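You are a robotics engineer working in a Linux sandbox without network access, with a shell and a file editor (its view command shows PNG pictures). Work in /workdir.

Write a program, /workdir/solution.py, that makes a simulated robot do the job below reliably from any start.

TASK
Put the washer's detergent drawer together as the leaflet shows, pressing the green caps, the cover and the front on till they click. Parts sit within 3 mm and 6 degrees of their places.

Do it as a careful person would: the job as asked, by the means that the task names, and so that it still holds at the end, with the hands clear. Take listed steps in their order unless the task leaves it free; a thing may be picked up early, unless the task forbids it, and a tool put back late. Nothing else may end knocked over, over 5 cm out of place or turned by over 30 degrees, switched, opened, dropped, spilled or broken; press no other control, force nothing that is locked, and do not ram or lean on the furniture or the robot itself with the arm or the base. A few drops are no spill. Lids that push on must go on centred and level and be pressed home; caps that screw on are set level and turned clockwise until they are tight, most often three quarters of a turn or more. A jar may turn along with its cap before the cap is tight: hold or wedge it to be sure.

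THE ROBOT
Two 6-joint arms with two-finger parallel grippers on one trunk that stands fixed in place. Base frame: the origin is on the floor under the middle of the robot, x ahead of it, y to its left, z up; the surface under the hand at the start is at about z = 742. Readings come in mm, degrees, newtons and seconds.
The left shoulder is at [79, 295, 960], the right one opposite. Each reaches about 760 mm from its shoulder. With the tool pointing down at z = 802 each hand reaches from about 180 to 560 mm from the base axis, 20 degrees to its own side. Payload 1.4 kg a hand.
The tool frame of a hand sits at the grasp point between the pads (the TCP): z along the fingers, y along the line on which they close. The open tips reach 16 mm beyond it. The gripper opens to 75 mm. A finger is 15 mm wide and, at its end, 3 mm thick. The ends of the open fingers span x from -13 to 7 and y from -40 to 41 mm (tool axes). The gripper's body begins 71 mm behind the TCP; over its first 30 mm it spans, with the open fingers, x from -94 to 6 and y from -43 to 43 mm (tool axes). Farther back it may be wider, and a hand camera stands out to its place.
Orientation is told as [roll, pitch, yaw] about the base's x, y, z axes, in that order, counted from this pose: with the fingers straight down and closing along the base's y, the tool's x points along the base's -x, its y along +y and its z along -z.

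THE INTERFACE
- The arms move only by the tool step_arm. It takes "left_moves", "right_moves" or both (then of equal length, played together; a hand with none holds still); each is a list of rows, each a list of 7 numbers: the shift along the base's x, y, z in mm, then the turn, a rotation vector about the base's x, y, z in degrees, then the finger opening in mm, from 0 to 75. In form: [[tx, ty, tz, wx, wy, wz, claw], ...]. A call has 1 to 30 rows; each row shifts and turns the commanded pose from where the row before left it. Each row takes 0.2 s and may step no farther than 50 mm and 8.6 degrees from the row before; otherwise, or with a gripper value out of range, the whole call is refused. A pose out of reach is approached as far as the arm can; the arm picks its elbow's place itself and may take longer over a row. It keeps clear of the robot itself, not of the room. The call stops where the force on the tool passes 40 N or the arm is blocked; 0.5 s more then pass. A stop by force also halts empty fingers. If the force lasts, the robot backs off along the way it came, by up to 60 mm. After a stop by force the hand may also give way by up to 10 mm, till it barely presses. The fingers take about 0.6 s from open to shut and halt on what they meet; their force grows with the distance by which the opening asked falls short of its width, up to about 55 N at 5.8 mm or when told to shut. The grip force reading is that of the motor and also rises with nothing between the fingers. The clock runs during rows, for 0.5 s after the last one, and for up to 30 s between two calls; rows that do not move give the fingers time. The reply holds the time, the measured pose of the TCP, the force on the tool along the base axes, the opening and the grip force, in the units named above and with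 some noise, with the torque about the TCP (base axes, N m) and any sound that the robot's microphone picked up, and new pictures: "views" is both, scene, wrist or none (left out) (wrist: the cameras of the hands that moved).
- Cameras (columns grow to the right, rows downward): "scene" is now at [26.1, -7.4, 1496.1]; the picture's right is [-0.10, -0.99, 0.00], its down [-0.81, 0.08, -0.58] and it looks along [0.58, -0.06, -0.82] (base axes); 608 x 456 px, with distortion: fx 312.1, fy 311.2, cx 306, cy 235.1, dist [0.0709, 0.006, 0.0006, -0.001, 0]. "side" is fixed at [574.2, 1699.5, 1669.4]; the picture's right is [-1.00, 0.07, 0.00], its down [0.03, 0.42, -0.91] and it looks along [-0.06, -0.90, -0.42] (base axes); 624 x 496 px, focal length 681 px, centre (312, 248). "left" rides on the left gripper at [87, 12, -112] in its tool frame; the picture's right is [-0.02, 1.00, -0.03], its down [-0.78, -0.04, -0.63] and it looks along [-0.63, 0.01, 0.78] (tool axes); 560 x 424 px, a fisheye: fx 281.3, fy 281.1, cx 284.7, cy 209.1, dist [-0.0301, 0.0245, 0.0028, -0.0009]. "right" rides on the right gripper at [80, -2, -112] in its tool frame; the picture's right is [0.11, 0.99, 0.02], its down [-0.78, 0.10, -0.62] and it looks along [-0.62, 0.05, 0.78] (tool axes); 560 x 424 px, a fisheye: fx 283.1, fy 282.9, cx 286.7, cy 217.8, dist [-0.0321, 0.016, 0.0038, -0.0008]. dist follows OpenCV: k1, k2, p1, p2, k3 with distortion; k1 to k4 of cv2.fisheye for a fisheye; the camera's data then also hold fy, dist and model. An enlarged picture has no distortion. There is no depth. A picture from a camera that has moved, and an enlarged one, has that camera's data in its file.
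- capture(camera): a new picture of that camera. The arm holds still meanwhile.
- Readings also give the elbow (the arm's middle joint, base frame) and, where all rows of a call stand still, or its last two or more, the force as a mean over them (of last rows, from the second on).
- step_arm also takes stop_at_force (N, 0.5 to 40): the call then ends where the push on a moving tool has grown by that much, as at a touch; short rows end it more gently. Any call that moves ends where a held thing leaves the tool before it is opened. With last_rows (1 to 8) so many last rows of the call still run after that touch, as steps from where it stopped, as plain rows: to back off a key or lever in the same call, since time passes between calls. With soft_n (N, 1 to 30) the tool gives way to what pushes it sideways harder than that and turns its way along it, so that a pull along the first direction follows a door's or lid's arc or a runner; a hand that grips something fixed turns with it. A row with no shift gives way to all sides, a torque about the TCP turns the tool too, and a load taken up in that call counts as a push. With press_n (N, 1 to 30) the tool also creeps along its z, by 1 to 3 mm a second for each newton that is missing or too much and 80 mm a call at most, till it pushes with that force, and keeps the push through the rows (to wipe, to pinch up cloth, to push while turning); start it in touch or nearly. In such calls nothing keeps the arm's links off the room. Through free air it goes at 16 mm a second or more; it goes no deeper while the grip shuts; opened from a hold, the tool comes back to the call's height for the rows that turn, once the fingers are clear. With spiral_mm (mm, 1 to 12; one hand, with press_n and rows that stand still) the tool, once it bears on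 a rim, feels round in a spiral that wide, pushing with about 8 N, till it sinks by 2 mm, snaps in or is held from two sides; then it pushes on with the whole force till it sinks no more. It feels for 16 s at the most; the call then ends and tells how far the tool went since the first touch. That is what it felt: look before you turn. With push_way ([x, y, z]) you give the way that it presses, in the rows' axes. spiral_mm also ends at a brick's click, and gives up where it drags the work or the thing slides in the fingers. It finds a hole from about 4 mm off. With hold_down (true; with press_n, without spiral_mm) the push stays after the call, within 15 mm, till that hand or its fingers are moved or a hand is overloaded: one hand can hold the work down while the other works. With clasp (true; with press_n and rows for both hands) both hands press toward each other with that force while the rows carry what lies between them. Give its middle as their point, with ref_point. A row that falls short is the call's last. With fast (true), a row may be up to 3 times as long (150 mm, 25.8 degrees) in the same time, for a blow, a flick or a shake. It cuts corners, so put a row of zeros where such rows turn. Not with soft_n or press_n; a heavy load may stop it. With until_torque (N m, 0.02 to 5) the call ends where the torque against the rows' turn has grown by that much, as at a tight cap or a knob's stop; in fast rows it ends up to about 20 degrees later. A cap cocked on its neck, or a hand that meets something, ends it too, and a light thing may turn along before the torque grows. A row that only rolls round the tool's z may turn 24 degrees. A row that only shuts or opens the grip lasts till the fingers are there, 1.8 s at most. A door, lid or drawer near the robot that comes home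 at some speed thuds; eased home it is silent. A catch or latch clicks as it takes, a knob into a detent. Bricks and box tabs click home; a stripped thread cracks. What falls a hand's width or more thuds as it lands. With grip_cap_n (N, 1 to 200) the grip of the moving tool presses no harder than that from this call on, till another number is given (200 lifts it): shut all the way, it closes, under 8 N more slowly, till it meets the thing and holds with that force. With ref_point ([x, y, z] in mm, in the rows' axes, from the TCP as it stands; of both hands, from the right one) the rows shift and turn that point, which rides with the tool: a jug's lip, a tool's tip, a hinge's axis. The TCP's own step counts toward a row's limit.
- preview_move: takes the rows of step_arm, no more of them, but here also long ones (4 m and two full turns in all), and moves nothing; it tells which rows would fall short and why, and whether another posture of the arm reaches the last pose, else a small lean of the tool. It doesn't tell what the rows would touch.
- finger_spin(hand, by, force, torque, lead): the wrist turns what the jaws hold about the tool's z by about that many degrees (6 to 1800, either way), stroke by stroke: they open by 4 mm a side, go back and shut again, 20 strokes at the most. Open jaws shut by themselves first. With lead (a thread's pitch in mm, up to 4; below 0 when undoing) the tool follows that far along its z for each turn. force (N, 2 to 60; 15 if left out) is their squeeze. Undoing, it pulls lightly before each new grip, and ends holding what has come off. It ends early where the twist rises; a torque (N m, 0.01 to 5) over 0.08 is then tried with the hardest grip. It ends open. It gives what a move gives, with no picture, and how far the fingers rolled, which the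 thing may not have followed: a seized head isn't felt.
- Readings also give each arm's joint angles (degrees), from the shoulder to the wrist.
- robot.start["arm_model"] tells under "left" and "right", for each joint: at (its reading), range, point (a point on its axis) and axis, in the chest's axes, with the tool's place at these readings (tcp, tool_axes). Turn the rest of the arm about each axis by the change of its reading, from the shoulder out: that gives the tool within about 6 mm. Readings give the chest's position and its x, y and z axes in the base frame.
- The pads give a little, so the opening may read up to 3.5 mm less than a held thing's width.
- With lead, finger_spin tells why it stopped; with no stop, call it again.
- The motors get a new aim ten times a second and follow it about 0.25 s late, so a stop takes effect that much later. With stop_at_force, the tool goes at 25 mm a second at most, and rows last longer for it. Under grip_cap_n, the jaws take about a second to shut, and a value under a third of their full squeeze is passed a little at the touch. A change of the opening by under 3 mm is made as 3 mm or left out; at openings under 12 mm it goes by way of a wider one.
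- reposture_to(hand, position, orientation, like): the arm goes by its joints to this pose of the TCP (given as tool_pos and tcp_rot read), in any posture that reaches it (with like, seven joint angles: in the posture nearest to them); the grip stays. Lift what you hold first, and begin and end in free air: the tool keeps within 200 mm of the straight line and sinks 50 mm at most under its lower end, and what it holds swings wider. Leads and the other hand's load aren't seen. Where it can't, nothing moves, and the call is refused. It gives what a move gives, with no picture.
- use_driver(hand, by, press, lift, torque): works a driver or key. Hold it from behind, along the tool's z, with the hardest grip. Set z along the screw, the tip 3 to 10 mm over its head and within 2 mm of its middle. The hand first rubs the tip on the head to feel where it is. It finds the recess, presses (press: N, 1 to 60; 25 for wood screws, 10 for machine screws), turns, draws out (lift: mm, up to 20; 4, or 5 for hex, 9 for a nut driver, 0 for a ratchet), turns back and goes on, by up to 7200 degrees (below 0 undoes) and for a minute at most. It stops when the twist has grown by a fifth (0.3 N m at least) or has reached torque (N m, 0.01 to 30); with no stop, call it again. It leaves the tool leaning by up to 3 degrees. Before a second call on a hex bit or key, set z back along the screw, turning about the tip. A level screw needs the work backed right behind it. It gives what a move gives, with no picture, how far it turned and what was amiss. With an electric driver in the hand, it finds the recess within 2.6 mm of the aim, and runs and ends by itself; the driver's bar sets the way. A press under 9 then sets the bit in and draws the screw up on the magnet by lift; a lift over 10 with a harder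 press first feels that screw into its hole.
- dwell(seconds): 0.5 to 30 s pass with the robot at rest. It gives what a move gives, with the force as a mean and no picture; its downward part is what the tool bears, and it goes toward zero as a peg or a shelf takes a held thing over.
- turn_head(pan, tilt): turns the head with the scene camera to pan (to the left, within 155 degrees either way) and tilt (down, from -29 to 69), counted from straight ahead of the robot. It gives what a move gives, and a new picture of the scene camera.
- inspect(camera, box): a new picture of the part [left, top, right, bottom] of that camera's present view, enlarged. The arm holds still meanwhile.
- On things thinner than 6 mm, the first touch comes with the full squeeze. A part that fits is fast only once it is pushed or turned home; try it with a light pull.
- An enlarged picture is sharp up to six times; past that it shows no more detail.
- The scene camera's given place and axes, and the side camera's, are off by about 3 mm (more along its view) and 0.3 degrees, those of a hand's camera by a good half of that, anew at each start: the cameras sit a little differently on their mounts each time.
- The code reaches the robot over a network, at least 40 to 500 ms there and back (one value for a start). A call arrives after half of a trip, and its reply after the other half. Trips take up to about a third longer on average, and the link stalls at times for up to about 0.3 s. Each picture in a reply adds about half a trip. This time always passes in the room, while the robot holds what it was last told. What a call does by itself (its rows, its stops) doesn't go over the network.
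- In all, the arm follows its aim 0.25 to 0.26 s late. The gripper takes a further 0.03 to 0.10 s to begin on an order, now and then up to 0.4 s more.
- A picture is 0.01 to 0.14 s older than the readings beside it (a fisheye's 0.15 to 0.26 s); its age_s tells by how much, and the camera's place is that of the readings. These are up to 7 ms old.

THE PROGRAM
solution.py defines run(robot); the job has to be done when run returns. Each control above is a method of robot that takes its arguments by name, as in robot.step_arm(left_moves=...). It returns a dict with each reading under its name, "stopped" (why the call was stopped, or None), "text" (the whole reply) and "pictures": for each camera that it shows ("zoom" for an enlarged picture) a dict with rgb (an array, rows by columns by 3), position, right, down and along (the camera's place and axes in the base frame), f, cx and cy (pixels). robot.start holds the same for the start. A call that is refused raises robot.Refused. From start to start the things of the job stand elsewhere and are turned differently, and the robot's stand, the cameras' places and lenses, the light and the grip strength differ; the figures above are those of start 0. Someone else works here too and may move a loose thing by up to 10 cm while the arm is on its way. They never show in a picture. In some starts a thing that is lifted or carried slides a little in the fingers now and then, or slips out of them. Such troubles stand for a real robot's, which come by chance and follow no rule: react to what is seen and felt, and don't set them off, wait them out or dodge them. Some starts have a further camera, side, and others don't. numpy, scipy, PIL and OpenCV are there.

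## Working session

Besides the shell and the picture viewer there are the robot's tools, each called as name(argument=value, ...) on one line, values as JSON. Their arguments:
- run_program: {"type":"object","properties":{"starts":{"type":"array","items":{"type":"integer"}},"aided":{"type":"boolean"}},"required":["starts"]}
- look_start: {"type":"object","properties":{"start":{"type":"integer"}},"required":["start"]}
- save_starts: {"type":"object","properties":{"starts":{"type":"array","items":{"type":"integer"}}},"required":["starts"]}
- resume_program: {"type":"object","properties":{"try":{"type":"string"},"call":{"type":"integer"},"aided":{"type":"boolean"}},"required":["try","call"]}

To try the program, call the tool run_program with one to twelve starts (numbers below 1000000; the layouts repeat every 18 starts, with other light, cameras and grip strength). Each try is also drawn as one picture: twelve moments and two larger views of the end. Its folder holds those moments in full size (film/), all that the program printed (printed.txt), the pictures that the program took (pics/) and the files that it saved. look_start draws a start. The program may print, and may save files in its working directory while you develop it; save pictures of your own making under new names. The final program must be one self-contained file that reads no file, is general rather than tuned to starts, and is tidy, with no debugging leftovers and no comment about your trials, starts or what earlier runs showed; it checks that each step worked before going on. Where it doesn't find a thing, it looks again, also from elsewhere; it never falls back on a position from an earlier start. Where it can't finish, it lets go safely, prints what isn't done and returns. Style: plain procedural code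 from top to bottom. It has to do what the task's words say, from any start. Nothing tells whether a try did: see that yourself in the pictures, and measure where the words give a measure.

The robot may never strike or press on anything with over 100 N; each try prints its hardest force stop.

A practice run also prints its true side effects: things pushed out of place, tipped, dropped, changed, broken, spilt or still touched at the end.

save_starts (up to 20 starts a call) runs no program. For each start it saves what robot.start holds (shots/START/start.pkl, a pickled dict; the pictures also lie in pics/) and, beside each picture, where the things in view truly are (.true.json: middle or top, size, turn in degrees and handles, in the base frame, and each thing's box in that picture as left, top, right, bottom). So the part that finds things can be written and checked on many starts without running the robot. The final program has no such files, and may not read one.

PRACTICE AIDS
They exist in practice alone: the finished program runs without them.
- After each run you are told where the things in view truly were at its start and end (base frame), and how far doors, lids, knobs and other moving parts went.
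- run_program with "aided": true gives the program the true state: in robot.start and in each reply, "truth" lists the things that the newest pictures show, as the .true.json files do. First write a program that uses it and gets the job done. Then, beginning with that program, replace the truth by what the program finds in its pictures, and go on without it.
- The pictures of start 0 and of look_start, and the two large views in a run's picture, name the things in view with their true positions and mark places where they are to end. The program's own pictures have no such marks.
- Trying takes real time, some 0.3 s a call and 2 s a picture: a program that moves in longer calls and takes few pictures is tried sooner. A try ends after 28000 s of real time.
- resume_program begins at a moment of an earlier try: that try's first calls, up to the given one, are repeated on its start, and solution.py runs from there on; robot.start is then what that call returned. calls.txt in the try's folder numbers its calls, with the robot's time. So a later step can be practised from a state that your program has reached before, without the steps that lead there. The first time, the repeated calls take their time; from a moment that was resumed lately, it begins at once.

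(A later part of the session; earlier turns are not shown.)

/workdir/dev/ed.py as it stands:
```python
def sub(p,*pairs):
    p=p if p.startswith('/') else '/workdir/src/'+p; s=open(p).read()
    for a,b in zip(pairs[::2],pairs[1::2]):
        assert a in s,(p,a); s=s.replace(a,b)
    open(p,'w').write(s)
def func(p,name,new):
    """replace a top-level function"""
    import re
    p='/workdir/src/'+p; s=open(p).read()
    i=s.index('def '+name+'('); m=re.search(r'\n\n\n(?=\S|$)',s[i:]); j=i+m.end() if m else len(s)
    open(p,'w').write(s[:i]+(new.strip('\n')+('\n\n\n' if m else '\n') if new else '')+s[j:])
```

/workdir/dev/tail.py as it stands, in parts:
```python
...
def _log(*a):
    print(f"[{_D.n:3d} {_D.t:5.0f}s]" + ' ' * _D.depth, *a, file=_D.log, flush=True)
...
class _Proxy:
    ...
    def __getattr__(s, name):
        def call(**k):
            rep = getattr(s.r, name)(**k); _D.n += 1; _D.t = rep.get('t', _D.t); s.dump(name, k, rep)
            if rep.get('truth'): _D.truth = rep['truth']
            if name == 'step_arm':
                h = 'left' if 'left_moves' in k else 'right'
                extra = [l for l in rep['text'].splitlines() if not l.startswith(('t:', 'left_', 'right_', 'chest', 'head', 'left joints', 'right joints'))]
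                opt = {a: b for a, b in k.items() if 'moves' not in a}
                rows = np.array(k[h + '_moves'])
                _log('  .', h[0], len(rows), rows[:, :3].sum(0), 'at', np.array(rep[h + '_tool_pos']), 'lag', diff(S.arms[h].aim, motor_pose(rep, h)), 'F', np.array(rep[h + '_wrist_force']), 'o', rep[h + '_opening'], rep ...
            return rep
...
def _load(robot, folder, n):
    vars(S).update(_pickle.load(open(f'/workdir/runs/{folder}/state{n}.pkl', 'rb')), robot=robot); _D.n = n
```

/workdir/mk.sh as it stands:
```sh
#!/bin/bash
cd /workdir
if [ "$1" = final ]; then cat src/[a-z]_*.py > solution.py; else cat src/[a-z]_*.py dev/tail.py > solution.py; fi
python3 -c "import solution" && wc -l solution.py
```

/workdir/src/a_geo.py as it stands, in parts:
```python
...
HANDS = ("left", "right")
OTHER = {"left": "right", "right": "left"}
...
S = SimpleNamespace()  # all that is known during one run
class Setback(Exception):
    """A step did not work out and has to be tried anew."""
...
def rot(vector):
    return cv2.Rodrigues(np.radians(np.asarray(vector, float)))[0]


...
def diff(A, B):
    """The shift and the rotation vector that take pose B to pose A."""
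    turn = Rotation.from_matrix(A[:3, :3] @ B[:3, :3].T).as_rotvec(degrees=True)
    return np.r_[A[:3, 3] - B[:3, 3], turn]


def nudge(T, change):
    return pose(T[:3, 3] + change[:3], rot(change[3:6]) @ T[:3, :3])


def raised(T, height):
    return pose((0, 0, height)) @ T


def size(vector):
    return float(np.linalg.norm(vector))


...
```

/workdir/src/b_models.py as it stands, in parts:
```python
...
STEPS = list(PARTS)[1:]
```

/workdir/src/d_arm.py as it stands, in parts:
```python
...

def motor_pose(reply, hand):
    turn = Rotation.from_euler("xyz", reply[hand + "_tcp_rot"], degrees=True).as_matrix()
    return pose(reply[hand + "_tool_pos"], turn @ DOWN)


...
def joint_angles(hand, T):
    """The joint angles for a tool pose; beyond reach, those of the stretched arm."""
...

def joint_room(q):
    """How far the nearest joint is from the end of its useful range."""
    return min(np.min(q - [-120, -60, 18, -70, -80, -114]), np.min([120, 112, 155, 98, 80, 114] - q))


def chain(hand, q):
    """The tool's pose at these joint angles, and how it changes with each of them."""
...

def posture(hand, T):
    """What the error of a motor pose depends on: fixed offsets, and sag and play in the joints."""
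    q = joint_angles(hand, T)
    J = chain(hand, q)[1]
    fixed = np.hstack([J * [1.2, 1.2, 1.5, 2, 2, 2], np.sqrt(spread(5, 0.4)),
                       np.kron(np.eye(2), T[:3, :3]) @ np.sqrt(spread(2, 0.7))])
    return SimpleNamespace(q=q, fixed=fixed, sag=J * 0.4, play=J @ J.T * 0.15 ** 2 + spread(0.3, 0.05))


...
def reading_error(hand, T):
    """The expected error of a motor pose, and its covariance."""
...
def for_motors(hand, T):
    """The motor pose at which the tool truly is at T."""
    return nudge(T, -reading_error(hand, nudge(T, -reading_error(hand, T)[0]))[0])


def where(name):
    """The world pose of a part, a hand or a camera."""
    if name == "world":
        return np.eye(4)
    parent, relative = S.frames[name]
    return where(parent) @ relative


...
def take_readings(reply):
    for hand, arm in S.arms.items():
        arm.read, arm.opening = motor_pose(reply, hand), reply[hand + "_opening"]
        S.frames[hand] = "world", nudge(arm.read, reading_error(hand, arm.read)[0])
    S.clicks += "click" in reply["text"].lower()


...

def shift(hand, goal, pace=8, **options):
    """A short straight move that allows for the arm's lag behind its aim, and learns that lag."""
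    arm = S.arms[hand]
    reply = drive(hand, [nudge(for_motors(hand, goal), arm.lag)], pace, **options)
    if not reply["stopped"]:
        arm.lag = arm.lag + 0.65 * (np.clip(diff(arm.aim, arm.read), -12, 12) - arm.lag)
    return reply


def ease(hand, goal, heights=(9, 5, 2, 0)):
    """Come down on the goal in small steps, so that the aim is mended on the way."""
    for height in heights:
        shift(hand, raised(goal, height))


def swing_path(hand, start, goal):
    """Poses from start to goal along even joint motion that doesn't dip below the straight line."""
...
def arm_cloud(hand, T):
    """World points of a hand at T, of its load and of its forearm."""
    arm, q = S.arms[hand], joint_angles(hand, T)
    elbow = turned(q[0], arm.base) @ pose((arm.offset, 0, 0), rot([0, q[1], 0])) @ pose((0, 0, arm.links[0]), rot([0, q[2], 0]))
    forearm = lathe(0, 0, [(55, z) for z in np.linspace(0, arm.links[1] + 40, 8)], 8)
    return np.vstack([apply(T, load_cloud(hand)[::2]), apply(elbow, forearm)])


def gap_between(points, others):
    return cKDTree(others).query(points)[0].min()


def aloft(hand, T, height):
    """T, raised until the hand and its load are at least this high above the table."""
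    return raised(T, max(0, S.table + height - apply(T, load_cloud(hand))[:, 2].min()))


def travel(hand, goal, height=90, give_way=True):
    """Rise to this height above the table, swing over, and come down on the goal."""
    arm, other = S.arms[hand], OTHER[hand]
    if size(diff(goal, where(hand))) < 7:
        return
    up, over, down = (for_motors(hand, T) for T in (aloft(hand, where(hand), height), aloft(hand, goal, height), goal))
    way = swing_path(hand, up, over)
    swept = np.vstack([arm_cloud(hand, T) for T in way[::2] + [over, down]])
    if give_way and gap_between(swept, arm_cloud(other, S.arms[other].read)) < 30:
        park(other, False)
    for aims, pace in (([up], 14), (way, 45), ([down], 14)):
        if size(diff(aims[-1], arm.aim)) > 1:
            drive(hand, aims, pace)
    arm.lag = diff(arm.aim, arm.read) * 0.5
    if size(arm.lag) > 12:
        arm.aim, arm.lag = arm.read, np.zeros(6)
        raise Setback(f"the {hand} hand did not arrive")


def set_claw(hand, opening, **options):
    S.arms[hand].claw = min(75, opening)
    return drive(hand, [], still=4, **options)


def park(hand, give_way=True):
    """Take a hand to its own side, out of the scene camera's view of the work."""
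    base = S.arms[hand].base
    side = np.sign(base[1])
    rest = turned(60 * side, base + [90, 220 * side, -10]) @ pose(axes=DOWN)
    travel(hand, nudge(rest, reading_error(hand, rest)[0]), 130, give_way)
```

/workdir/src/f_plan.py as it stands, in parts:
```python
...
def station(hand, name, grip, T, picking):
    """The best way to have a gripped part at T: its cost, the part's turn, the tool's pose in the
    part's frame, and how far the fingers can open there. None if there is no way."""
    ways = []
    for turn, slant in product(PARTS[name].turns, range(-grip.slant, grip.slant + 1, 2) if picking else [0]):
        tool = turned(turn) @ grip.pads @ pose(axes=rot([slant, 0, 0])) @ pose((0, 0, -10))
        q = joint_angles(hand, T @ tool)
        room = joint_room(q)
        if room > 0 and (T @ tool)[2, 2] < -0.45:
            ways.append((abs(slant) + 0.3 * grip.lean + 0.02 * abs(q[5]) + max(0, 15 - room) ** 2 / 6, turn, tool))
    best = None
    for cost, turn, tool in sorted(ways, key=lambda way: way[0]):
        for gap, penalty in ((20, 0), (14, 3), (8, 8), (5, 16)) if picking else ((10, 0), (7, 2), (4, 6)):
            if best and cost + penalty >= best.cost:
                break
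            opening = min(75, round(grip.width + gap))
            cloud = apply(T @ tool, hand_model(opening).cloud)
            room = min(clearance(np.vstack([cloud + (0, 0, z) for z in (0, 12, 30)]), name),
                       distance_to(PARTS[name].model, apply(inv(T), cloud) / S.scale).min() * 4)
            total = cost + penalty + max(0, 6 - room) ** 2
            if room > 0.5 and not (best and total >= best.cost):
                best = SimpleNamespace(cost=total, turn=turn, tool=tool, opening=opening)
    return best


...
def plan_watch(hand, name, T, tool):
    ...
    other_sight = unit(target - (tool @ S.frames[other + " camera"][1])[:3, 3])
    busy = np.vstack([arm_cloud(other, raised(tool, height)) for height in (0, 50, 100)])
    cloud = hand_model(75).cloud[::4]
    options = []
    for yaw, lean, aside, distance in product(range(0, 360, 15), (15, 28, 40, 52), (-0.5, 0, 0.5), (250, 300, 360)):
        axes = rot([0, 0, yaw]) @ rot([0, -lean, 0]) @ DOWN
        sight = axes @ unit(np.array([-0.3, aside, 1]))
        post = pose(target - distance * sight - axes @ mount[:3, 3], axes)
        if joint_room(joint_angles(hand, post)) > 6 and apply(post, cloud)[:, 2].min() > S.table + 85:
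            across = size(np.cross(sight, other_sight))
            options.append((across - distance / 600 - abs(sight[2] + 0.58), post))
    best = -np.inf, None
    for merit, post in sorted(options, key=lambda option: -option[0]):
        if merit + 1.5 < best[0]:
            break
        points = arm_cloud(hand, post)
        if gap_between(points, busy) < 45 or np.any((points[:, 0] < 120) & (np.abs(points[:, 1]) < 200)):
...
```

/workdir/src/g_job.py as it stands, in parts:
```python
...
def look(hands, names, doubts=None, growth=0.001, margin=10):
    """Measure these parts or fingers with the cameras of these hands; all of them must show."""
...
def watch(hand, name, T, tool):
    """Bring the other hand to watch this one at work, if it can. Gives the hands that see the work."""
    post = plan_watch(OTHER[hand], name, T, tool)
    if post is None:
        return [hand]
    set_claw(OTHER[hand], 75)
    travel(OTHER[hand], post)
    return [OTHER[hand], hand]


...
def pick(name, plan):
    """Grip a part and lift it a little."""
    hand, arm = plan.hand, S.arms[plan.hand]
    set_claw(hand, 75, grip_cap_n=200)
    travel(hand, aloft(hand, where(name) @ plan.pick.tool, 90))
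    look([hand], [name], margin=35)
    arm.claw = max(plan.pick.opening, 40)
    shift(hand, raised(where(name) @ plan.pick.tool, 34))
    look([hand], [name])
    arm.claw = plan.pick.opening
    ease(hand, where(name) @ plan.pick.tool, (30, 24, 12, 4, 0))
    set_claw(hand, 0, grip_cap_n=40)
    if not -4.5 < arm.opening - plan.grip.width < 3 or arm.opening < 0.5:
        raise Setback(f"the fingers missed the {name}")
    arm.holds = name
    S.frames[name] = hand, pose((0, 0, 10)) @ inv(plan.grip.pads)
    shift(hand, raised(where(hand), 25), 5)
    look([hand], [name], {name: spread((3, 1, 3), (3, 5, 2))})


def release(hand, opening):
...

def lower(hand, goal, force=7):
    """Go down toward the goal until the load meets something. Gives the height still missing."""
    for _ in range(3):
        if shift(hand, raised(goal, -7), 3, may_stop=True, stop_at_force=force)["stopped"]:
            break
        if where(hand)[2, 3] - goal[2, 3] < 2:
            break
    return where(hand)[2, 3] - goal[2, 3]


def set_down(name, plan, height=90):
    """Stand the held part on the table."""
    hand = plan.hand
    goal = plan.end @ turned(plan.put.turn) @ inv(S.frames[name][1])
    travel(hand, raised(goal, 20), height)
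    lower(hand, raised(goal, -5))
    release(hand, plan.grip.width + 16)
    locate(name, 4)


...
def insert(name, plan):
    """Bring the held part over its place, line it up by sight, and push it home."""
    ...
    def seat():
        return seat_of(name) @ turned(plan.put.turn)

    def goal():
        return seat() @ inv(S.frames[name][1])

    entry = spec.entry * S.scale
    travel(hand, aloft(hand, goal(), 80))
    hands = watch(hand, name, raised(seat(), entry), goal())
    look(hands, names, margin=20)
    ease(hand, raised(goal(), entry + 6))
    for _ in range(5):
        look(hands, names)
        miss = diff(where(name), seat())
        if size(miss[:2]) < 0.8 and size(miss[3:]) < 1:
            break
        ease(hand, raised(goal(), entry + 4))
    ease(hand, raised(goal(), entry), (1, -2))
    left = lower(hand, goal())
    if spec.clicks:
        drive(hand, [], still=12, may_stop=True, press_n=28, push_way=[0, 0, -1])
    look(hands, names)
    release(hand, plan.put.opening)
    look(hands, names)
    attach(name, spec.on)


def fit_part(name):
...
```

```bash
cd /workdir && python3 - <<'E'
import sys; sys.path.insert(0,'dev')
from ed import *
func('d_arm.py','joint_room','''
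def joint_room(q):
    """How far the nearest joint is from the end of its range."""
    return min(np.min(q - JOINTS_FROM), np.min(JOINTS_TO - q))
''')
sub('d_arm.py','''def motor_pose(reply, hand):''','''JOINTS_FROM = np.array([-120, -60, 12, -70, -85, -116.5])
JOINTS_TO = np.array([120, 115, 158, 100, 85, 116.5])


def motor_pose(reply, hand):''','''def posture(hand, T):''','''def reachable(hand, T):
    """A motor pose near T that the arm can take: if need be, the tool leans outward."""
    for _ in range(30):
        q = joint_angles(hand, T)
        if q[2] > JOINTS_FROM[2] and q[3] < JOINTS_TO[3]:
            break
        T = nudge(T, np.r_[0, 0, 0, rot([0, 0, q[0]]) @ (0, -1, 0)])
    return T if joint_room(q) > 0 else chain(hand, np.clip(q, JOINTS_FROM, JOINTS_TO))[0]


def posture(hand, T):''')
func('d_arm.py','drive','''
def line(start, goal, pace):
    """Poses from start to goal, at most pace mm and 8 degrees apart."""
    change = diff(goal, start)
    count = int(max(size(change[:3]) / pace, size(change[3:]) / 8)) + 1
    return [nudge(start, change * (k + 1) / count) for k in range(count)]


def drive(hand, aims, pace=45, still=1, may_stop=False, **options):
    """Send a hand through these motor poses, and let it stand for some rows."""
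    arm = S.arms[hand]
    path = [arm.aim]
    for aim in aims:
        path += line(path[-1], reachable(hand, aim), pace)
    path += path[-1:] * still
    for first in range(0, len(path) - 1, 30):
        steps = list(zip(path[first:first + 30], path[first + 1:]))
        reply = S.robot.step_arm(**{hand + "_moves": [[*diff(b, a).tolist(), float(arm.claw)] for a, b in steps]}, **options)
        take_readings(reply)
        arm.aim = steps[-1][1]
        if reply["stopped"] or "out of reach" in reply["text"] or "press_n" in options:
            arm.aim = nudge(arm.read, arm.lag * [1, 1, 0, 1, 1, 1])
        if reply["stopped"]:
            if not may_stop:
                raise Setback(f"the {hand} hand was {reply['stopped']}")
            break
    return reply
''')
func('d_arm.py','shift','''
def shift(hand, goal, pace=8, **options):
    """A short straight move that allows for the arm's lag; on the way down it learns that lag."""
    arm = S.arms[hand]
    sinks = goal[2, 3] < where(hand)[2, 3]
    reply = drive(hand, [nudge(for_motors(hand, goal), arm.lag)], pace, **options)
    if sinks and not reply["stopped"]:
        arm.lag = arm.lag + 0.6 * (np.clip(diff(arm.aim, arm.read), -12, 12) - arm.lag)
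    return reply
''')
func('d_arm.py','travel','''
def travel(hand, goal, height=90, give_way=True):
    """Rise to this height above the table, swing over, and come down on the goal."""
    arm, other = S.arms[hand], OTHER[hand]
    up, over, down = (reachable(hand, for_motors(hand, T))
                      for T in (aloft(hand, where(hand), height), aloft(hand, goal, height), goal))
    way = swing_path(hand, up, over)
    swept = np.vstack([arm_cloud(hand, T) for T in way[::2] + [over, down]])
    if give_way and gap_between(swept, arm_cloud(other, S.arms[other].read)) < 30:
        park(other, False)
    drive(hand, line(arm.aim, up, 12) + way + line(over, down, 12))
    if size(diff(down, arm.read)) > 25:
        arm.aim, arm.lag = arm.read, np.zeros(6)
        raise Setback(f"the {hand} hand did not arrive")
    arm.lag = diff(arm.aim, arm.read) / 2
''')
sub('d_arm.py','''    travel(hand, nudge(rest, reading_error(hand, rest)[0]), 130, give_way)''','''    if size(diff(rest, S.arms[hand].read)) > 30:
        travel(hand, nudge(rest, reading_error(hand, rest)[0]), 130, give_way)''')
sub('f_plan.py','''        q = joint_angles(hand, T @ tool)
        room = joint_room(q)
        if room > 0 and (T @ tool)[2, 2] < -0.45:
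            ways.append((abs(slant) + 0.3 * grip.lean + 0.02 * abs(q[5]) + max(0, 15 - room) ** 2 / 6, turn, tool))
''','''        if (T @ tool)[2, 2] > -0.45 or joint_room(joint_angles(hand, T @ tool)) < -10:
            continue
        motors = for_motors(hand, T @ tool)
        q = joint_angles(hand, motors)
        room = min(joint_room(q), joint_room(joint_angles(hand, raised(motors, 50))) + 6)
        if room > 3:
            ways.append((abs(slant) + 0.3 * grip.lean + 0.02 * abs(q[5]) + max(0, 18 - room) ** 2 / 6, turn, tool))
''','joint_angles(hand, post)) > 6','joint_angles(hand, post)) > 8')
sub('g_job.py','''    set_claw(OTHER[hand], 75)
''','''    S.arms[OTHER[hand]].claw = 75
''','''    set_claw(hand, 75, grip_cap_n=200)
''','''    arm.claw = 75
''','(30, 24, 12, 4, 0)','(29, 22, 8, 0)')
E
cat > dev/resume.py <<'E'
def resume(robot):
    _load(robot,'009_start1',105)
    for name in STEPS[1:]: fit_part(name)
    for hand in HANDS: park(hand)
E
cat > lg.sh <<'E'
#!/bin/bash
# lg.sh run [from [to]] : condensed log ; V=1 also moves ; V=2 also hand errors
f=$(ls -d /workdir/runs/$1* | head -1)/log.txt
awk -v a=${2:-0} -v b=${3:-99999} '{s=$0; sub(/^\[ */,"",s); n=s+0; if (substr($0,1,1)!="[" || (n>=a && n<=b)) print}' $f | sed 's/  */ /g; s/\[ /[/g; s/^\[\([0-9]*\) [0-9]*s\]/\1/; s/-0\.0/0/g; s/\b0\.0\b/0/g' | { if [ -z "$V" ]; then grep -v '^[0-9]* \. [lr] [^!]*$'; else cat; fi; } | { if [ "$V" != 2 ]; then grep -v '^[0-9]* \(left\|right\) moved'; else cat; fi; } | sed "s/; the commanded pose now lies on the row's line, as far along as the tool got//; s/: the force on the tool changed by as much as was asked//; s/ scale [0-9.]* o[0-9]*_[a-z]*.jpg//" | cut -c1-${W:-260}
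E
chmod +x lg.sh; ./mk.sh
```

```text
1356 solution.py
```

resume_program(try="009_start1", call=105)

```text
start 1: the program ran to its end; ended at 457 s after 108 calls; force stops 0; side effects: disp softener is still touched; picture: runs/010_start1/film.png
truly, at the start (base frame, mm): detergent drawer shell middle [543.0, -11.0, 766.0], turned 74.0 degrees; softener cup middle [536.0, 239.0, 768.0], turned 80.0 degrees; bleach cup middle [536.0, 327.0, 768.0], turned 63.0 degrees; liquid gate middle [604.0, -218.0, 776.0], turned 87.0 degrees; powder sieve middle [453.0, 220.0, 775.0], turned 11.0 degrees; siphon cap middle [450.0, 331.0, 773.0], turned -39.0 degrees; siphon cap middle [486.0, 290.0, 773.0], turned -72.0 degrees; cup cover middle [547.0, -208.0, 759.0], turned 96.0 degrees; drawer front middle [653.0, -220.0, 778.0], turned -93.0 degrees; green t-shirt middle [573.0, 569.0, 777.0], its own corners (two of the hem, then the upper outer ends) [[493.0, 569.0, 745.0], [567.0, 591.0, 743.0], [596.0, 472.0, 742.0], [509.0, 638.0, 744.0]], the middle of its top edge [669.0, 522.0, 743.0], 17% lying open; grey panel tray middle [586.0, -217.0, 749.0], turned -93.0 degrees; grey cup tray middle [514.0, 278.0, 750.0], turned -95.0 degrees
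truly, at the end (base frame, mm): detergent drawer shell middle [484.0, 92.0, 766.0], turned 18.0 degrees; softener cup middle [469.0, 327.0, 803.0], turned 90.0 degrees; bleach cup middle [496.0, 159.0, 768.0], turned 18.0 degrees; liquid gate middle [604.0, -218.0, 776.0], turned 87.0 degrees; powder sieve middle [480.0, 364.0, 783.0], turned 6.0 degrees; siphon cap middle [460.0, 376.0, 753.0], turned -30.0 degrees; siphon cap middle [458.0, 327.0, 815.0], turned -105.0 degrees; cup cover middle [547.0, -208.0, 759.0], turned 96.0 degrees; drawer front middle [653.0, -220.0, 778.0], turned -93.0 degrees; grey cup tray middle [523.0, 348.0, 750.0], turned -106.0 degrees; grey panel tray middle [586.0, -217.0, 749.0], turned -93.0 degrees; green t-shirt middle [573.0, 569.0, 777.0], its own corners (two of the hem, then the upper outer ends) [[493.0, 569.0, 745.0], [567.0, 591.0, 743.0], [596.0, 472.0, 742.0], [509.0, 638.0, 744.0]], the middle of its top edge [669.0, 522.0, 743.0], 17% lying open; detergent drawer leaflet middle [830.0, 17.0, 869.0], turned -88.0 degrees
nt call last):
  File "solution.py", line 1350, in run
    resume(robot)
    ~~~~~~^^^^^^^
  File "<string>", line 3, in resume
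  File "solution.py", line 1305, in g
    try: r = f(*a, **k)
             ~^^^^^^^^^
  File "solution.py", line 1233, in fit_part
    pick(name, plan)
    ~~~~^^^^^^^^^^^^
  File "solution.py", line 1305, in g
    try: r = f(*a, **k)
             ~^^^^^^^^^
  File "solution.py", line 1142, in pick
    travel(hand, aloft(hand, where(name) @ plan.pick.tool, 90))
    ~~~~~~^^^^^^^^^^^^^^^^^^^^^^^^^^^^^^^^^^^^^^^^^^^^^^^^^^^^^
  File "solution.py", line 689, in travel
    raise Setback(f"the {hand} hand did not arrive")
<run_path>.Setback: the left hand did not arrive

calls 213 cpu 22s wall 479s
```

```bash
cd /workdir; ./lg.sh 010 0 190 | grep -v '^[0-9]* \(shell\|>\)' | grep '^[0-9]'; V=1 ./lg.sh 010 191 | grep '^[0-9]'
```

```text
105 PLAN left cost 15 lean 7 w 54 pick 3/74 put 8/64 end [333.7 65.6 748.6 0.4 0.1 44.9]
108 REG ['left'] {'bleach cup': 0.91} (0.2s)
108 bleach cup [533.1 329.0 749.3 0.2 0 62.9] moved [-0.1 0 0.1 0 0 0.1]
110 REG ['left'] {'bleach cup': 0.9} (0.2s)
110 bleach cup [533.3 329.0 749.3 0.2 0 63.0] moved [0.2 0 0 0 0 0.1]
117 REG ['left'] {'bleach cup': 0.9} (0.2s)
117 bleach cup [529.9 330.2 765.8 1.2 0.7 65.1] moved [-1.3 0.1 -1.0 -0.2 0.1 -1.0]
118 plan_watch (array([370.5, -99.8, 969.6]), array([21.5, 16.6, 76.7, 81.4, -39.7, -81.6])) (0.4s)
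121 REG ['right', 'left'] {'shell': 0.86, 'bleach cup': 0.83} (0.8s)
121 bleach cup [331.3 64.1 825.1 -0.3 -1.6 43.4] moved [-1.2 0.4 4.4 0.2 -2.0 0.8] VS SEAT [-3.2 1.5 76.6 -0.7 -1.6 -1.1]
127 REG ['right', 'left'] {'shell': 0.85, 'bleach cup': 0.84} (0.6s)
127 bleach cup [335.6 63.6 786.1 -0.4 -0.1 44.3] moved [-0.1 -1.1 0.3 1.0 0 0] VS SEAT [-0.6 -2.0 37.8 -0.8 -0.2 -0.3]
133 REG ['right', 'left'] {'shell': 0.85, 'bleach cup': 0.86} (0.7s)
133 bleach cup [334.1 64.6 783.9 0.1 0.5 44.5] moved [0.5 -0.1 -0.2 0 0.4 0] VS SEAT [-0.9 -0.5 35.6 -0.2 0.5 -0.1]
139 REG ['right', 'left'] {'shell': 0.84, 'bleach cup': 0.86} (0.7s)
139 bleach cup [334.0 66.6 782.8 0.4 -0.4 44.7] moved [-0.8 0 0.2 0.2 -0.7 0] VS SEAT [0.6 1.0 34.5 0 -0.4 0.1]
145 REG ['right', 'left'] {'shell': 0.85, 'bleach cup': 0.85} (0.6s)
145 bleach cup [332.4 65.5 783.3 0.6 0.8 44.6] moved [1.0 0 -0.3 -0.2 0.8 -0.1] VS SEAT [-1.6 1.4 35.0 0.3 0.7 0.1]
151 REG ['right', 'left'] {'shell': 0.85, 'bleach cup': 0.84} (0.6s)
151 bleach cup [334.1 66.2 781.5 0.8 0.4 44.4] moved [-0.1 0.1 0.1 -0.1 0 0.2] VS SEAT [0.2 0.8 33.2 0.4 0.3 -0.1]
154 . l 14 [-0.8 0.2 -36.0] at [336.0 75.0 799.4] lag [-0.5 0.8 27.1 0.5 -0.3 0] F [0.5 -0.5 -0.1] o 53.1 35.1 {'stop_at_force': 7} !! stopped in row 14 (left hand)
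154 lower -> 1.4831533974937656
156 REG ['right', 'left'] {'shell': 0.88, 'bleach cup': 0.86} (0.8s)
156 bleach cup [334.3 65.1 749.9 0.2 0.6 44.9] moved [0.4 0.1 -0.2 -0.2 0.4 -0.1] VS SEAT [-0.6 -0.2 1.5 -0.2 0.6 0.4]
160 REG ['right', 'left'] {'shell': 0.86, 'bleach cup': 0.82} (0.7s)
160 bleach cup [333.9 66.3 749.2 -0.1 1.0 44.7] moved [-0.4 1.3 -0.7 -0.5 0 -0.3] VS SEAT [-0.2 0.9 0.1 -0.6 1.0 0.1]
160 PLAN left cost 1 lean 0 w 15 pick 1/35 put 0/25 end [287.9 34.2 755.4 0.6 0.2 44.6]
162 REG ['left'] {'first cap': 0.8} (0.1s)
162 first cap [484.6 292.9 747.5 0.1 0.3 0.8] moved [0.2 -0.3 0.3 0.1 0.2 0]
164 REG ['left'] {'first cap': 0.8} (0.1s)
164 first cap [484.4 292.7 747.6 0.1 0.3 0.7] moved [-0.2 -0.2 0.1 0 0 -0.1]
171 REG ['left'] {'first cap': 0.75} (0.1s)
171 first cap [483.0 293.7 762.5 -0.3 -0.8 -149.0] moved [-1.9 -0.6 -2.0 0.5 -0.2 -0.1]
174 plan_watch (array([474.5, -89.2, 932.6]), array([14.0, 44.3, 46.9, 90.0, -52.0, -91.6])) (0.7s)
178 REG ['right', 'left'] {'shell': 0.88, 'softener cup': 0.85, 'first cap': 0.83} (1.6s)
178 softener cup [295.5 27.5 749.8 -0.3 0.5 44.6] moved [0.4 -0.6 0.7 -0.8 0.3 0] VS SEAT [0.1 -0.3 1.0 -0.7 0.5 0.1]
178 first cap [289.0 32.4 829.4 0.1 -0.5 134.5] moved [0.3 0.3 -0.5 -0.2 -0.3 -0.1] VS SEAT [-1.9 -2.3 73.7 -0.4 -0.8 90.0]
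184 REG ['right', 'left'] {'shell': 0.85, 'softener cup': 0.86, 'first cap': 0.87} (1.2s)
184 softener cup [296.0 27.1 750.0 -0.6 0.2 44.5] moved [0.2 -0.5 0.3 -0.3 -0.3 -0.1] VS SEAT [0.3 -0.7 1.3 -0.9 0.2 -0.1]
184 first cap [288.1 34.3 795.2 0 0.4 134.5] moved [-0.1 0.1 0 -0.7 0.1 -0.3] VS SEAT [-0.7 0.3 39.3 -0.2 -0.2 90.0]
190 REG ['right', 'left'] {'shell': 0.87, 'softener cup': 0.85, 'first cap': 0.82} (1.1s)
190 softener cup [296.0 27.0 750.0 -0.7 0.2 44.5] moved [0 -0.1 0 -0.1 0 0] VS SEAT [0.2 -0.8 1.3 -1.1 0.2 0]
190 first cap [290.2 34.3 793.8 0.7 1.2 134.6] moved [0 -0.1 0 0.6 -0.3 0] VS SEAT [0.8 -1.3 38.0 0.4 0.5 90.1]
191 . l 3 [-0.8 -0.5 8.9] at [296.7 52.7 852.5] lag [-0.8 0.1 -6.3 -0.7 -0.5 0.4] F [-4.7 5.3 -0.2] o 13.6 33.7 
192 . l 2 [0 0 -4.0] at [297.3 51.1 852.2] lag [-2.2 1.1 2.9 0.1 -0.3 0.3] F [0.6 1.2 0.4] o 13.6 33.6 
193 . l 2 [0 0 -3.0] at [297.8 50.7 850.2] lag [-2.7 1.6 0.8 0.3 -0.1 0.2] F [-1.6 0.4 0.6] o 13.6 33.0 
194 . l 2 [-0.6 -0.4 -2.3] at [297.3 49.9 848.4] lag [-2.2 2.4 -0.4 0.2 -0.2 0.3] F [-3.1 5.6 0.2] o 13.6 33.5 
196 REG ['right', 'left'] {'shell': 0.87, 'softener cup': 0.85, 'first cap': 0.85} (1.1s)
196 shell [354.9 1.9 745.4 0.4 0 44.5] moved [-0.2 -0.1 0 0 0 0]
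196 softener cup [295.8 26.9 750.0 -0.8 0.1 44.5] moved [0 0 0 -0.1 0 0] VS SEAT [0.3 -0.9 1.3 -1.1 0.2 -0.1]
196 first cap [290.6 34.9 794.3 0.1 0.8 134.6] moved [-0.1 0.3 0 -0.3 -0.1 0.1] VS SEAT [1.8 -1.2 38.4 0 0 90.1]
197 . l 3 [-1.5 -0.9 8.7] at [294.6 52.0 850.0] lag [-0.1 -0.2 -4.3 -0.3 -0.8 0.3] F [-0.4 1.0 -1.0] o 13.6 33.3 
198 . l 2 [0 0 -4.0] at [295.7 51.3 849.6] lag [-2.7 -0.3 4.8 -0.1 -0.5 0.2] F [1.8 -1.4 -0.8] o 13.6 33.2 
199 . l 2 [0 0 -3.0] at [295.9 50.5 848.5] lag [-2.9 0.5 1.9 0.1 -0.3 0.2] F [0.5 -0.2 0.6] o 13.6 33.5 
200 . l 2 [0 0 -2.0] at [296.0 49.5 848.0] lag [-3.0 1.5 -0.6 0.3 -0.1 0.2] F [0.9 -0.3 1.0] o 13.6 33.4 
202 REG ['right', 'left'] {'shell': 0.85, 'softener cup': 0.85, 'first cap': 0.86} (1.3s)
202 shell [354.8 2.0 745.4 0.4 0 44.5] moved [0 0.1 0 0 0 0]
202 softener cup [295.7 27.0 750.1 -0.7 0.1 44.5] moved [0 0 0 0 0 0] VS SEAT [0.2 -0.8 1.3 -1.1 0.2 0]
202 first cap [289.2 34.3 793.7 0 0.7 134.7] moved [0 0 0 0 0.1 -0.2] VS SEAT [0.4 -0.7 37.8 -0.1 0 90.3]
203 . l 2 [-0.3 0.1 -2.9] at [295.3 49.2 845.2] lag [-2.3 1.8 0.2 0.4 -0.1 0.2] F [-0.3 0.8 1.2] o 13.6 33.1 
204 . l 2 [0.2 0.1 -3.1] at [294.6 49.9 841.4] lag [-1.8 1.2 1.1 0 -0.3 0.1] F [0.1 0.3 0.6] o 13.6 33.5 
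205 . l 14 [0.5 -0.1 -38.4] at [294.5 49.3 812.6] lag [-1.6 1.9 26.8 -0.1 -0.3 0] F [-1.6 1.5 0.4] o 13.6 34.0 {'stop_at_force': 7} !! stopped in row 14 (left hand)
205 lower -> 2.209951848661831
206 . l 12 [0 0 0] at [295.1 48.2 809.8] lag [-2.7 2.6 2.8 0.3 0.1 -0.1] F [-1.7 1.6 24.9] o 13.6 33.8 {'press_n': 28, 'push_way': [0, 0, -1]} !! heard: snap
208 REG ['right', 'left'] {'shell': 0.85, 'softener cup': 0.9, 'first cap': 0.76} (1.2s)
208 shell [354.9 1.7 745.3 0.3 0 44.6] moved [0.1 -0.3 -0.1 0 0 0.1]
208 softener cup [295.6 26.1 749.6 -0.6 -0.1 44.5] moved [-0.4 -0.3 -0.2 0.2 -0.2 0] VS SEAT [-0.2 -1.1 1.1 -0.9 -0.1 -0.1]
208 first cap [288.4 32.7 756.3 0.6 0.9 134.5] moved [-0.6 -0.5 0 0.5 -0.4 0.1] VS SEAT [-0.6 -0.3 0.8 0.7 0.3 90.0]
208 > release left 25
209 . l 4 [0 0 0] at [293.2 51.0 770.9] lag [-0.2 -1.3 38.9 -0.7 -0.9 0] F [0.7 -1.2 5.2] o 24.3 0 {'grip_cap_n': 200} 
210 . l 2 [-1.8 2.7 -3.9] at [293.1 51.0 770.7] lag [-0.1 -1.3 39.1 -0.8 -0.8 0] F [-1.2 1.2 8.4] o 24.3 0 
212 REG ['right', 'left'] {'shell': 0.84, 'softener cup': 0.79, 'first cap': 0.75} (1.3s)
212 shell [355.9 0.9 744.6 0.4 0 44.6] moved [1.0 -0.8 -0.6 0.1 0.1 0]
212 softener cup [296.2 25.9 749.4 1.0 0.2 44.3] moved [0.1 0.6 0.3 1.4 0.2 -0.3] VS SEAT [-0.1 -0.5 1.4 0.6 0.2 -0.3]
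212 first cap [289.4 31.9 757.1 0.7 0.9 134.5] moved [1.1 -0.8 0.8 0 0.1 0] VS SEAT [-0.7 -0.7 1.5 0.5 1.9 90.2]
212 > fit_part second cap
212 PLAN left cost 0 lean 0 w 15 pick 0/35 put 0/25 end [327.6 72.6 754.1 -0.1 1.0 44.7]
212 > pick second cap
213 . l 19 [151.6 279.2 47.3] at [447.8 327.1 804.6] lag [-156.6 -274.6 1.3 1.4 1.2 -45.3] F [3.1 0.6 0.5] o 25.4 0.1 
213 SETBACK pick the left hand did not arrive
213 Traceback (most recent call last):
213 END cpu 22s wall 479s
```

```bash
cd /workdir && python3 - <<'E'
import sys; sys.path.insert(0,'dev')
from ed import *
sub('d_arm.py',''' or "press_n" in options''','','''S.clicks += "click" in reply["text"].lower()''','''S.clicks += any(sound in reply["text"] for sound in ("click", "snap"))''',
'''    sinks = goal[2, 3] < where(hand)[2, 3]
    reply = drive(hand, [nudge(for_motors(hand, goal), arm.lag)], pace, **options)
    if sinks and not reply["stopped"]:
        arm.lag = arm.lag + 0.6 * (np.clip(diff(arm.aim, arm.read), -12, 12) - arm.lag)
''','''    reply = drive(hand, [nudge(for_motors(hand, goal), arm.lag)], pace, **options)
    arm.lag = arm.lag + learn * (np.clip(diff(arm.aim, arm.read), -12, 12) - arm.lag)
''','def shift(hand, goal, pace=8, **options):','def shift(hand, goal, pace=8, learn=0.0, **options):',
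"A short straight move that allows for the arm's lag; on the way down it learns that lag.","A short straight move that allows for the arm's lag behind its aim, and may learn that lag.",
'shift(hand, raised(goal, height))','shift(hand, raised(goal, height), learn=0.6)','heights=(9, 5, 2, 0)','heights')
func('g_job.py','lower','''
def lower(hand, goal, force=7):
    """Go down toward the goal until the load pushes with this force. Gives the height still missing."""
    shift(hand, raised(goal, -5 - 2 * force), 4, may_stop=True, stop_at_force=force)
    return where(hand)[2, 3] - goal[2, 3]
''')
s=open('src/g_job.py').read()
old=s[s.index("    ease(hand, raised(goal(), entry + 6))"):s.index("    release(hand, plan.put.opening)")]
sub('g_job.py',old,'''    for _ in range(8):
        ease(hand, goal(), [entry + 12])
        look(hands, names)
        ease(hand, raised(goal(), entry), (8, 5, 2))
        _log('ENTER', diff(where(name), seat()) - [0, 0, entry, 0, 0, 0])
        shift(hand, raised(goal(), entry - 7), 2)
        _log('ENTERED', diff(where(name), seat()) - [0, 0, entry, 0, 0, 0])
        if where(hand)[2, 3] - goal()[2, 3] < entry - 3:
            break
    clicks = S.clicks
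    left = lower(hand, goal())
    for force in (16, 26, 33):
        if spec.clicks and S.clicks == clicks:
            left = lower(hand, goal(), force)
''','''    shift(hand, raised(where(name) @ plan.pick.tool, 34))''','''    ease(hand, where(name) @ plan.pick.tool, [34])''','lower(hand, raised(goal, -5))','lower(hand, goal, 5)')
sub('/workdir/dev/tail.py',"'lag', diff(S.arms[h].aim, motor_pose(rep, h)), ","")
E
cat > dev/resume.py <<'E'
def resume(robot):
    _load(robot,'010_start1',160)
    for name in STEPS[2:]: fit_part(name)
    for hand in HANDS: park(hand)
E
./mk.sh; head -3 runs/010_start1/calls.txt | cut -c1-200; sed -n '104,108p' runs/010_start1/calls.txt | cut -c1-120; wc -l runs/010_start1/calls.txt
```

```text
1352 solution.py
1 1.5 s turn_head
2 2.2 s inspect
3 3.2 s inspect
104 256.6 s inspect
105 257.2 s inspect
106 264.9 s step_arm
107 268.2 s step_arm
108 268.8 s inspect
213 runs/010_start1/calls.txt
```

resume_program(try="010_start1", call=160)

```text
start 1: the program ran to its end; ended at 622 s after 126 calls; force stops 0; side effects: none; picture: runs/011_start1/film.png
truly, at the start (base frame, mm): detergent drawer shell middle [543.0, -11.0, 766.0], turned 74.0 degrees; softener cup middle [536.0, 239.0, 768.0], turned 80.0 degrees; bleach cup middle [536.0, 327.0, 768.0], turned 63.0 degrees; liquid gate middle [604.0, -218.0, 776.0], turned 87.0 degrees; powder sieve middle [453.0, 220.0, 775.0], turned 11.0 degrees; siphon cap middle [450.0, 331.0, 773.0], turned -39.0 degrees; siphon cap middle [486.0, 290.0, 773.0], turned -72.0 degrees; cup cover middle [547.0, -208.0, 759.0], turned 96.0 degrees; drawer front middle [653.0, -220.0, 778.0], turned -93.0 degrees; green t-shirt middle [573.0, 569.0, 777.0], its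 own corners (two of the hem, then the upper outer ends) [[493.0, 569.0, 745.0], [567.0, 591.0, 743.0], [596.0, 472.0, 742.0], [509.0, 638.0, 744.0]], the middle of its top edge [669.0, 522.0, 743.0], 17% lying open; grey panel tray middle [586.0, -217.0, 749.0], turned -93.0 degrees; grey cup tray middle [514.0, 278.0, 750.0], turned -95.0 degrees
truly, at the end (base frame, mm): detergent drawer shell middle [352.0, 1.0, 766.0], turned 46.0 degrees; softener cup middle [292.0, 26.0, 768.0], turned 46.0 degrees; bleach cup middle [330.0, 66.0, 768.0], turned 46.0 degrees; liquid gate middle [604.0, -218.0, 776.0], turned 87.0 degrees; powder sieve middle [395.0, -40.0, 775.0], turned 86.0 degrees; siphon cap middle [323.0, 73.0, 780.0], turned -69.0 degrees; siphon cap middle [284.0, 33.0, 780.0], turned -148.0 degrees; cup cover middle [309.0, 44.0, 797.0], turned 46.0 degrees; drawer front middle [653.0, -220.0, 778.0], turned -93.0 degrees; grey panel tray middle [586.0, -217.0, 749.0], turned -93.0 degrees; detergent drawer leaflet middle [830.0, 17.0, 869.0], turned -88.0 degrees; grey cup tray middle [514.0, 278.0, 750.0], turned -95.0 degrees
Traceback (most recent call last):
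  File "solution.py", line 1346, in run
    resume(robot)
    ~~~~~~^^^^^^^
  File "<string>", line 3, in resume
  File "solution.py", line 1301, in g
    try: r = f(*a, **k)
             ~^^^^^^^^^
  File "solution.py", line 1230, in fit_part
    insert(name, plan)
    ~~~~~~^^^^^^^^^^^^
  File "solution.py", line 1301, in g
    try: r = f(*a, **k)
             ~^^^^^^^^^
  File "solution.py", line 1217, in insert
    look(hands, names)
    ~~~~^^^^^^^^^^^^^^
  File "solution.py", line 1093, in look
    raise Setback(f"the {name} is not where it was expected")
<run_path>.Setback: the sieve is not where it was expected

calls 286 cpu 25s wall 332s
```

```bash
cd /workdir; ./lg.sh 011 | grep -v '^[0-9]* \(shell\|>\|softener\|bleach\|plan_w\)' | tail -150
```

```text
160 PLAN left cost 1 lean 0 w 15 pick 1/35 put 0/25 end [287.9 34.2 755.4 0.6 0.2 44.6]
162 REG ['left'] {'first cap': 0.8} (0.2s)
162 first cap [484.8 292.9 747.5 0.1 0.3 0.9] moved [0.4 -0.3 0.2 0.1 0.2 0]
164 REG ['left'] {'first cap': 0.79} (0.2s)
164 first cap [484.5 292.9 747.6 0.1 0.3 0.7] moved [-0.3 0 0.1 0 0 -0.1]
171 REG ['left'] {'first cap': 0.75} (0.3s)
171 first cap [481.0 292.4 761.6 -0.3 -0.9 -149.1] moved [-0.7 -0.3 0 0.3 0 -0.1]
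178 REG ['right', 'left'] {'shell': 0.84, 'softener cup': 0.85, 'first cap': 0.86} (1.7s)
178 first cap [287.4 33.4 818.1 -0.1 -0.4 134.5] moved [0.1 0.2 0 -0.1 0 -0.2] VS SEAT [-1.6 -0.1 62.2 -0.7 -0.7 89.4]
181 REG ['right', 'left'] {'shell': 0.86, 'softener cup': 0.86, 'first cap': 0.85} (1.2s)
181 first cap [287.6 32.1 796.6 -0.1 0.5 135.0] moved [-0.2 0.1 0.2 -0.3 0 -0.3] VS SEAT [-2.2 -0.7 40.7 -0.5 -0.2 89.9]
184 ENTER [-1.3 0.4 1.6 0.1 0 -0.1]
185 ENTERED [1.2 0.4 -2.5 -0.3 -0.2 0]
188 REG ['right', 'left'] {'shell': 0.87, 'softener cup': 0.88, 'first cap': 0.87} (1.3s)
188 first cap [288.9 34.6 800.3 0.5 0.6 135.0] moved [0.4 -0.1 -0.5 0.2 0 0.1] VS SEAT [0.5 0.6 44.1 0.3 0.1 90.1]
191 ENTER [1.1 0.4 2.6 -0.1 -0.2 0.1]
192 ENTERED [-0.9 0.6 -7.4 0.2 0.4 0.1]
193 . l 13 [-0.2 0.2 -45.8] at [297.0 49.2 815.3] F [0.8 -1.1 -0.3] o 13.4 35.4 {'stop_at_force': 7} !! stopped in row 10 (left hand)
193 lower -> 2.8288373269464273
194 . l 10 [0.4 0 -32.8] at [295.0 49.8 814.6] F [2.0 -0.9 0.9] o 13.4 35.7 {'stop_at_force': 16} !! heard: snap | stopped in row 10 (left hand)
194 lower -> 1.941777528358557
198 REG ['right', 'left'] {'shell': 0.82, 'softener cup': 0.94, 'first cap': 0.76} (1.3s)
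198 first cap [287.0 34.8 757.4 0.4 -0.2 134.8] moved [1.1 0.2 -0.7 -0.1 0.1 0] VS SEAT [-0.2 0.6 1.0 0.3 -0.8 90.0]
198 PLAN left cost 0 lean 0 w 15 pick 0/35 put 0/25 end [325.3 74.4 755.4 -0.2 1.0 44.9]
200 REG ['left'] {'second cap': 0.79} (0.1s)
200 second cap [449.9 333.6 746.8 0.1 0.3 0.2] moved [0.9 -0.3 0.2 0 0.2 0]
202 REG ['left'] {'second cap': 0.77} (0.1s)
202 second cap [450.1 333.5 746.9 0.1 0.4 0.2] moved [0.2 -0.1 0 0 0.1 0]
209 REG ['left'] {'second cap': 0.79} (0.1s)
209 second cap [446.8 334.2 764.0 -0.2 -1.8 -179.6] moved [-0.2 0.1 0.2 -0.1 0.3 0]
213 REG ['right', 'left'] {'shell': 0.81, 'bleach cup': 0.71, 'second cap': 0.87} (0.8s)
213 second cap [329.6 73.7 827.3 0.7 1.7 149.8] moved [0 0.1 -0.2 0 -0.1 -0.1] VS SEAT [2.0 -4.3 72.7 0 0.7 104.4]
216 REG ['right', 'left'] {'shell': 0.82, 'bleach cup': 0.77, 'second cap': 0.8} (0.8s)
216 second cap [328.8 72.4 801.0 1.1 2.9 150.3] moved [-1.3 -0.5 0.3 0.4 -1.1 0] VS SEAT [1.0 -2.6 45.4 1.1 2.3 105.4]
219 ENTER [-0.6 -0.3 2.5 0.1 0.2 0]
220 ENTERED [0.7 0.2 -5.3 -0.1 -0.2 0]
221 . l 13 [-0.2 0.2 -45.8] at [330.7 86.9 815.4] F [-0.3 0.3 -0.1] o 13.4 35.2 {'stop_at_force': 7} !! stopped in row 10 (left hand)
221 lower -> 3.245982319626364
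222 . l 11 [-0.5 0.2 -39.3] at [329.4 87.5 815.2] F [0.7 -0.5 1.2] o 13.4 35.7 {'stop_at_force': 16} !! heard: snap | stopped in row 10 (left hand)
222 lower -> 2.9386105767911204
226 REG ['right', 'left'] {'shell': 0.82, 'bleach cup': 0.73, 'second cap': 0.82} (0.9s)
226 second cap [325.6 74.7 757.6 -0.2 0.2 149.9] moved [0.4 0.5 -0.9 0.1 -0.2 0] VS SEAT [0.4 0.2 1.7 0.1 -0.5 104.8]
226 PLAN right cost 10 lean 7 w 5 pick 2/25 put 4/15 end [310.9 46.5 787.7 0.3 0.1 44.9]
228 REG ['right'] {'cover': 0.83} (0.2s)
228 cover [541.5 -203.6 749.4 -0.2 0 95.6] moved [0.2 -0.2 0 0 0 -0.3]
230 REG ['right'] {'cover': 0.85} (0.2s)
230 cover [541.8 -203.6 749.3 -0.1 -0.1 95.7] moved [0.2 -0.1 0 0.1 0.1 0.1]
237 REG ['right'] {'cover': 0.9} (0.2s)
237 cover [539.3 -203.8 765.9 0.4 0.2 95.7] moved [-2.3 -0.1 0.4 0.2 -0.3 0]
243 REG ['left', 'right'] {'shell': 0.82, 'cover': 0.86} (0.8s)
243 cover [318.0 35.6 823.6 0.8 1.4 43.2] moved [-0.1 0.1 0.2 0 0 0] VS SEAT [-3.2 -12.9 36.1 0.6 1.1 -1.7]
246 REG ['left', 'right'] {'shell': 0.79, 'cover': 0.85} (0.8s)
246 cover [312.0 45.3 817.4 0.6 0.5 44.2] moved [0 0 0 0 0 0] VS SEAT [-0.6 -1.8 29.9 0.3 0.2 -0.8]
249 ENTER [0 -2.5 1.9 -0.4 0.3 -0.2]
250 ENTERED [0.4 1.3 -5.0 0.1 -0.2 0.2]
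251 . r 8 [0 -0.1 -27.9] at [305.9 59.5 819.9] F [0.2 0.9 0.5] o 4.2 35.6 {'stop_at_force': 7} !! stopped in row 6 (right hand)
251 lower -> 2.9000395263252585
252 . r 11 [-0.8 -1.8 -37.0] at [304.0 57.0 818.5] F [-0.4 -1.0 0.3] o 4.2 35.5 {'stop_at_force': 16} !! heard: snap | stopped in row 9 (right hand)
252 lower -> 1.5508267708078165
256 REG ['left', 'right'] {'shell': 0.76, 'cover': 0.88} (0.9s)
256 cover [310.2 46.5 789.2 0.2 0.4 45.4] moved [0.1 0.4 0.1 -0.2 0.2 0.1] VS SEAT [0.1 0.1 1.7 0 0.3 0.7]
256 PLAN left cost 3 lean 0 w 15 pick 0/35 put 3/25 end [394.4 -38.7 748.9 0.2 0.1 44.8]
258 REG ['left'] {'sieve': 0.89} (0.2s)
258 sieve [451.4 221.8 748.3 0.3 0.2 0.1] moved [1.6 -0.9 -0.1 0.1 0.3 0.1]
260 REG ['left'] {'sieve': 0.88} (0.2s)
260 sieve [451.2 221.7 748.5 0.3 0.3 0.3] moved [-0.2 -0.1 0.1 0 0.1 0.2]
267 REG ['left'] {'sieve': 0.86} (0.2s)
267 sieve [450.8 221.2 765.7 0.2 -0.6 164.5] moved [-0.3 0.1 -0.2 -0.1 -0.3 0.7]
274 REG ['right', 'left'] {'shell': 0.75, 'sieve': 0.71} (1.6s)
274 sieve [399.5 -35.6 817.4 0.2 1.2 -119.4] moved [-0.2 -0.1 0.5 0.5 0.2 -0.2] VS SEAT [5.8 -2.2 68.4 0.4 1.2 -164.5]
277 REG ['right', 'left'] {'shell': 0.79, 'sieve': 0.81} (1.4s)
277 sieve [392.8 -36.7 783.7 -0.5 1.2 -119.5] moved [0 0 -0.2 -0.3 -0.2 0.1] VS SEAT [0.3 2.1 34.8 -0.4 1.2 -164.6]
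280 ENTER [0.2 -1.1 3.8 0.1 -0.2 0.2]
281 ENTERED [0.6 -0.7 -5.1 0 -0.1 0]
282 . l 10 [0.2 0.1 -33.1] at [395.9 -27.2 818.7] F [1.4 -1.0 0.2] o 13.6 34.7 {'stop_at_force': 7} !! stopped in row 2 (left hand)
282 lower -> 13.34379871638987
286 REG ['right', 'left'] {'shell': 0.77, 'sieve': 0.49} (1.4s)
286 sieve [393.6 -37.7 762.6 0 0.2 -119.9] moved [-1.0 0.6 0.3 -0.1 -0.1 0] VS SEAT [0.4 1.0 13.9 0.2 0.2 -164.8]
286 SETBACK insert the sieve is not where it was expected
286 Traceback (most recent call last):
 File "solution.py", line 1346, in run
 resume(robot)
 ~~~~~~^^^^^^^
 File "<string>", line 3, in resume
 File "solution.py", line 1301, in g
 try: r = f(*a, **k)
 ~^^^^^^^^^
 File "solution.py", line 1230, in fit_part
 insert(name, plan)
 ~~~~~~^^^^^^^^^^^^
 File "solution.py", line 1301, in g
 try: r = f(*a, **k)
 ~^^^^^^^^^
 File "solution.py", line 1217, in insert
 look(hands, names)
 ~~~~^^^^^^^^^^^^^^
 File "solution.py", line 1093, in look
 raise Setback(f"the {name} is not where it was expected")
<run_path>.Setback: the sieve is not where it was expected

286 END cpu 25s wall 332s
```

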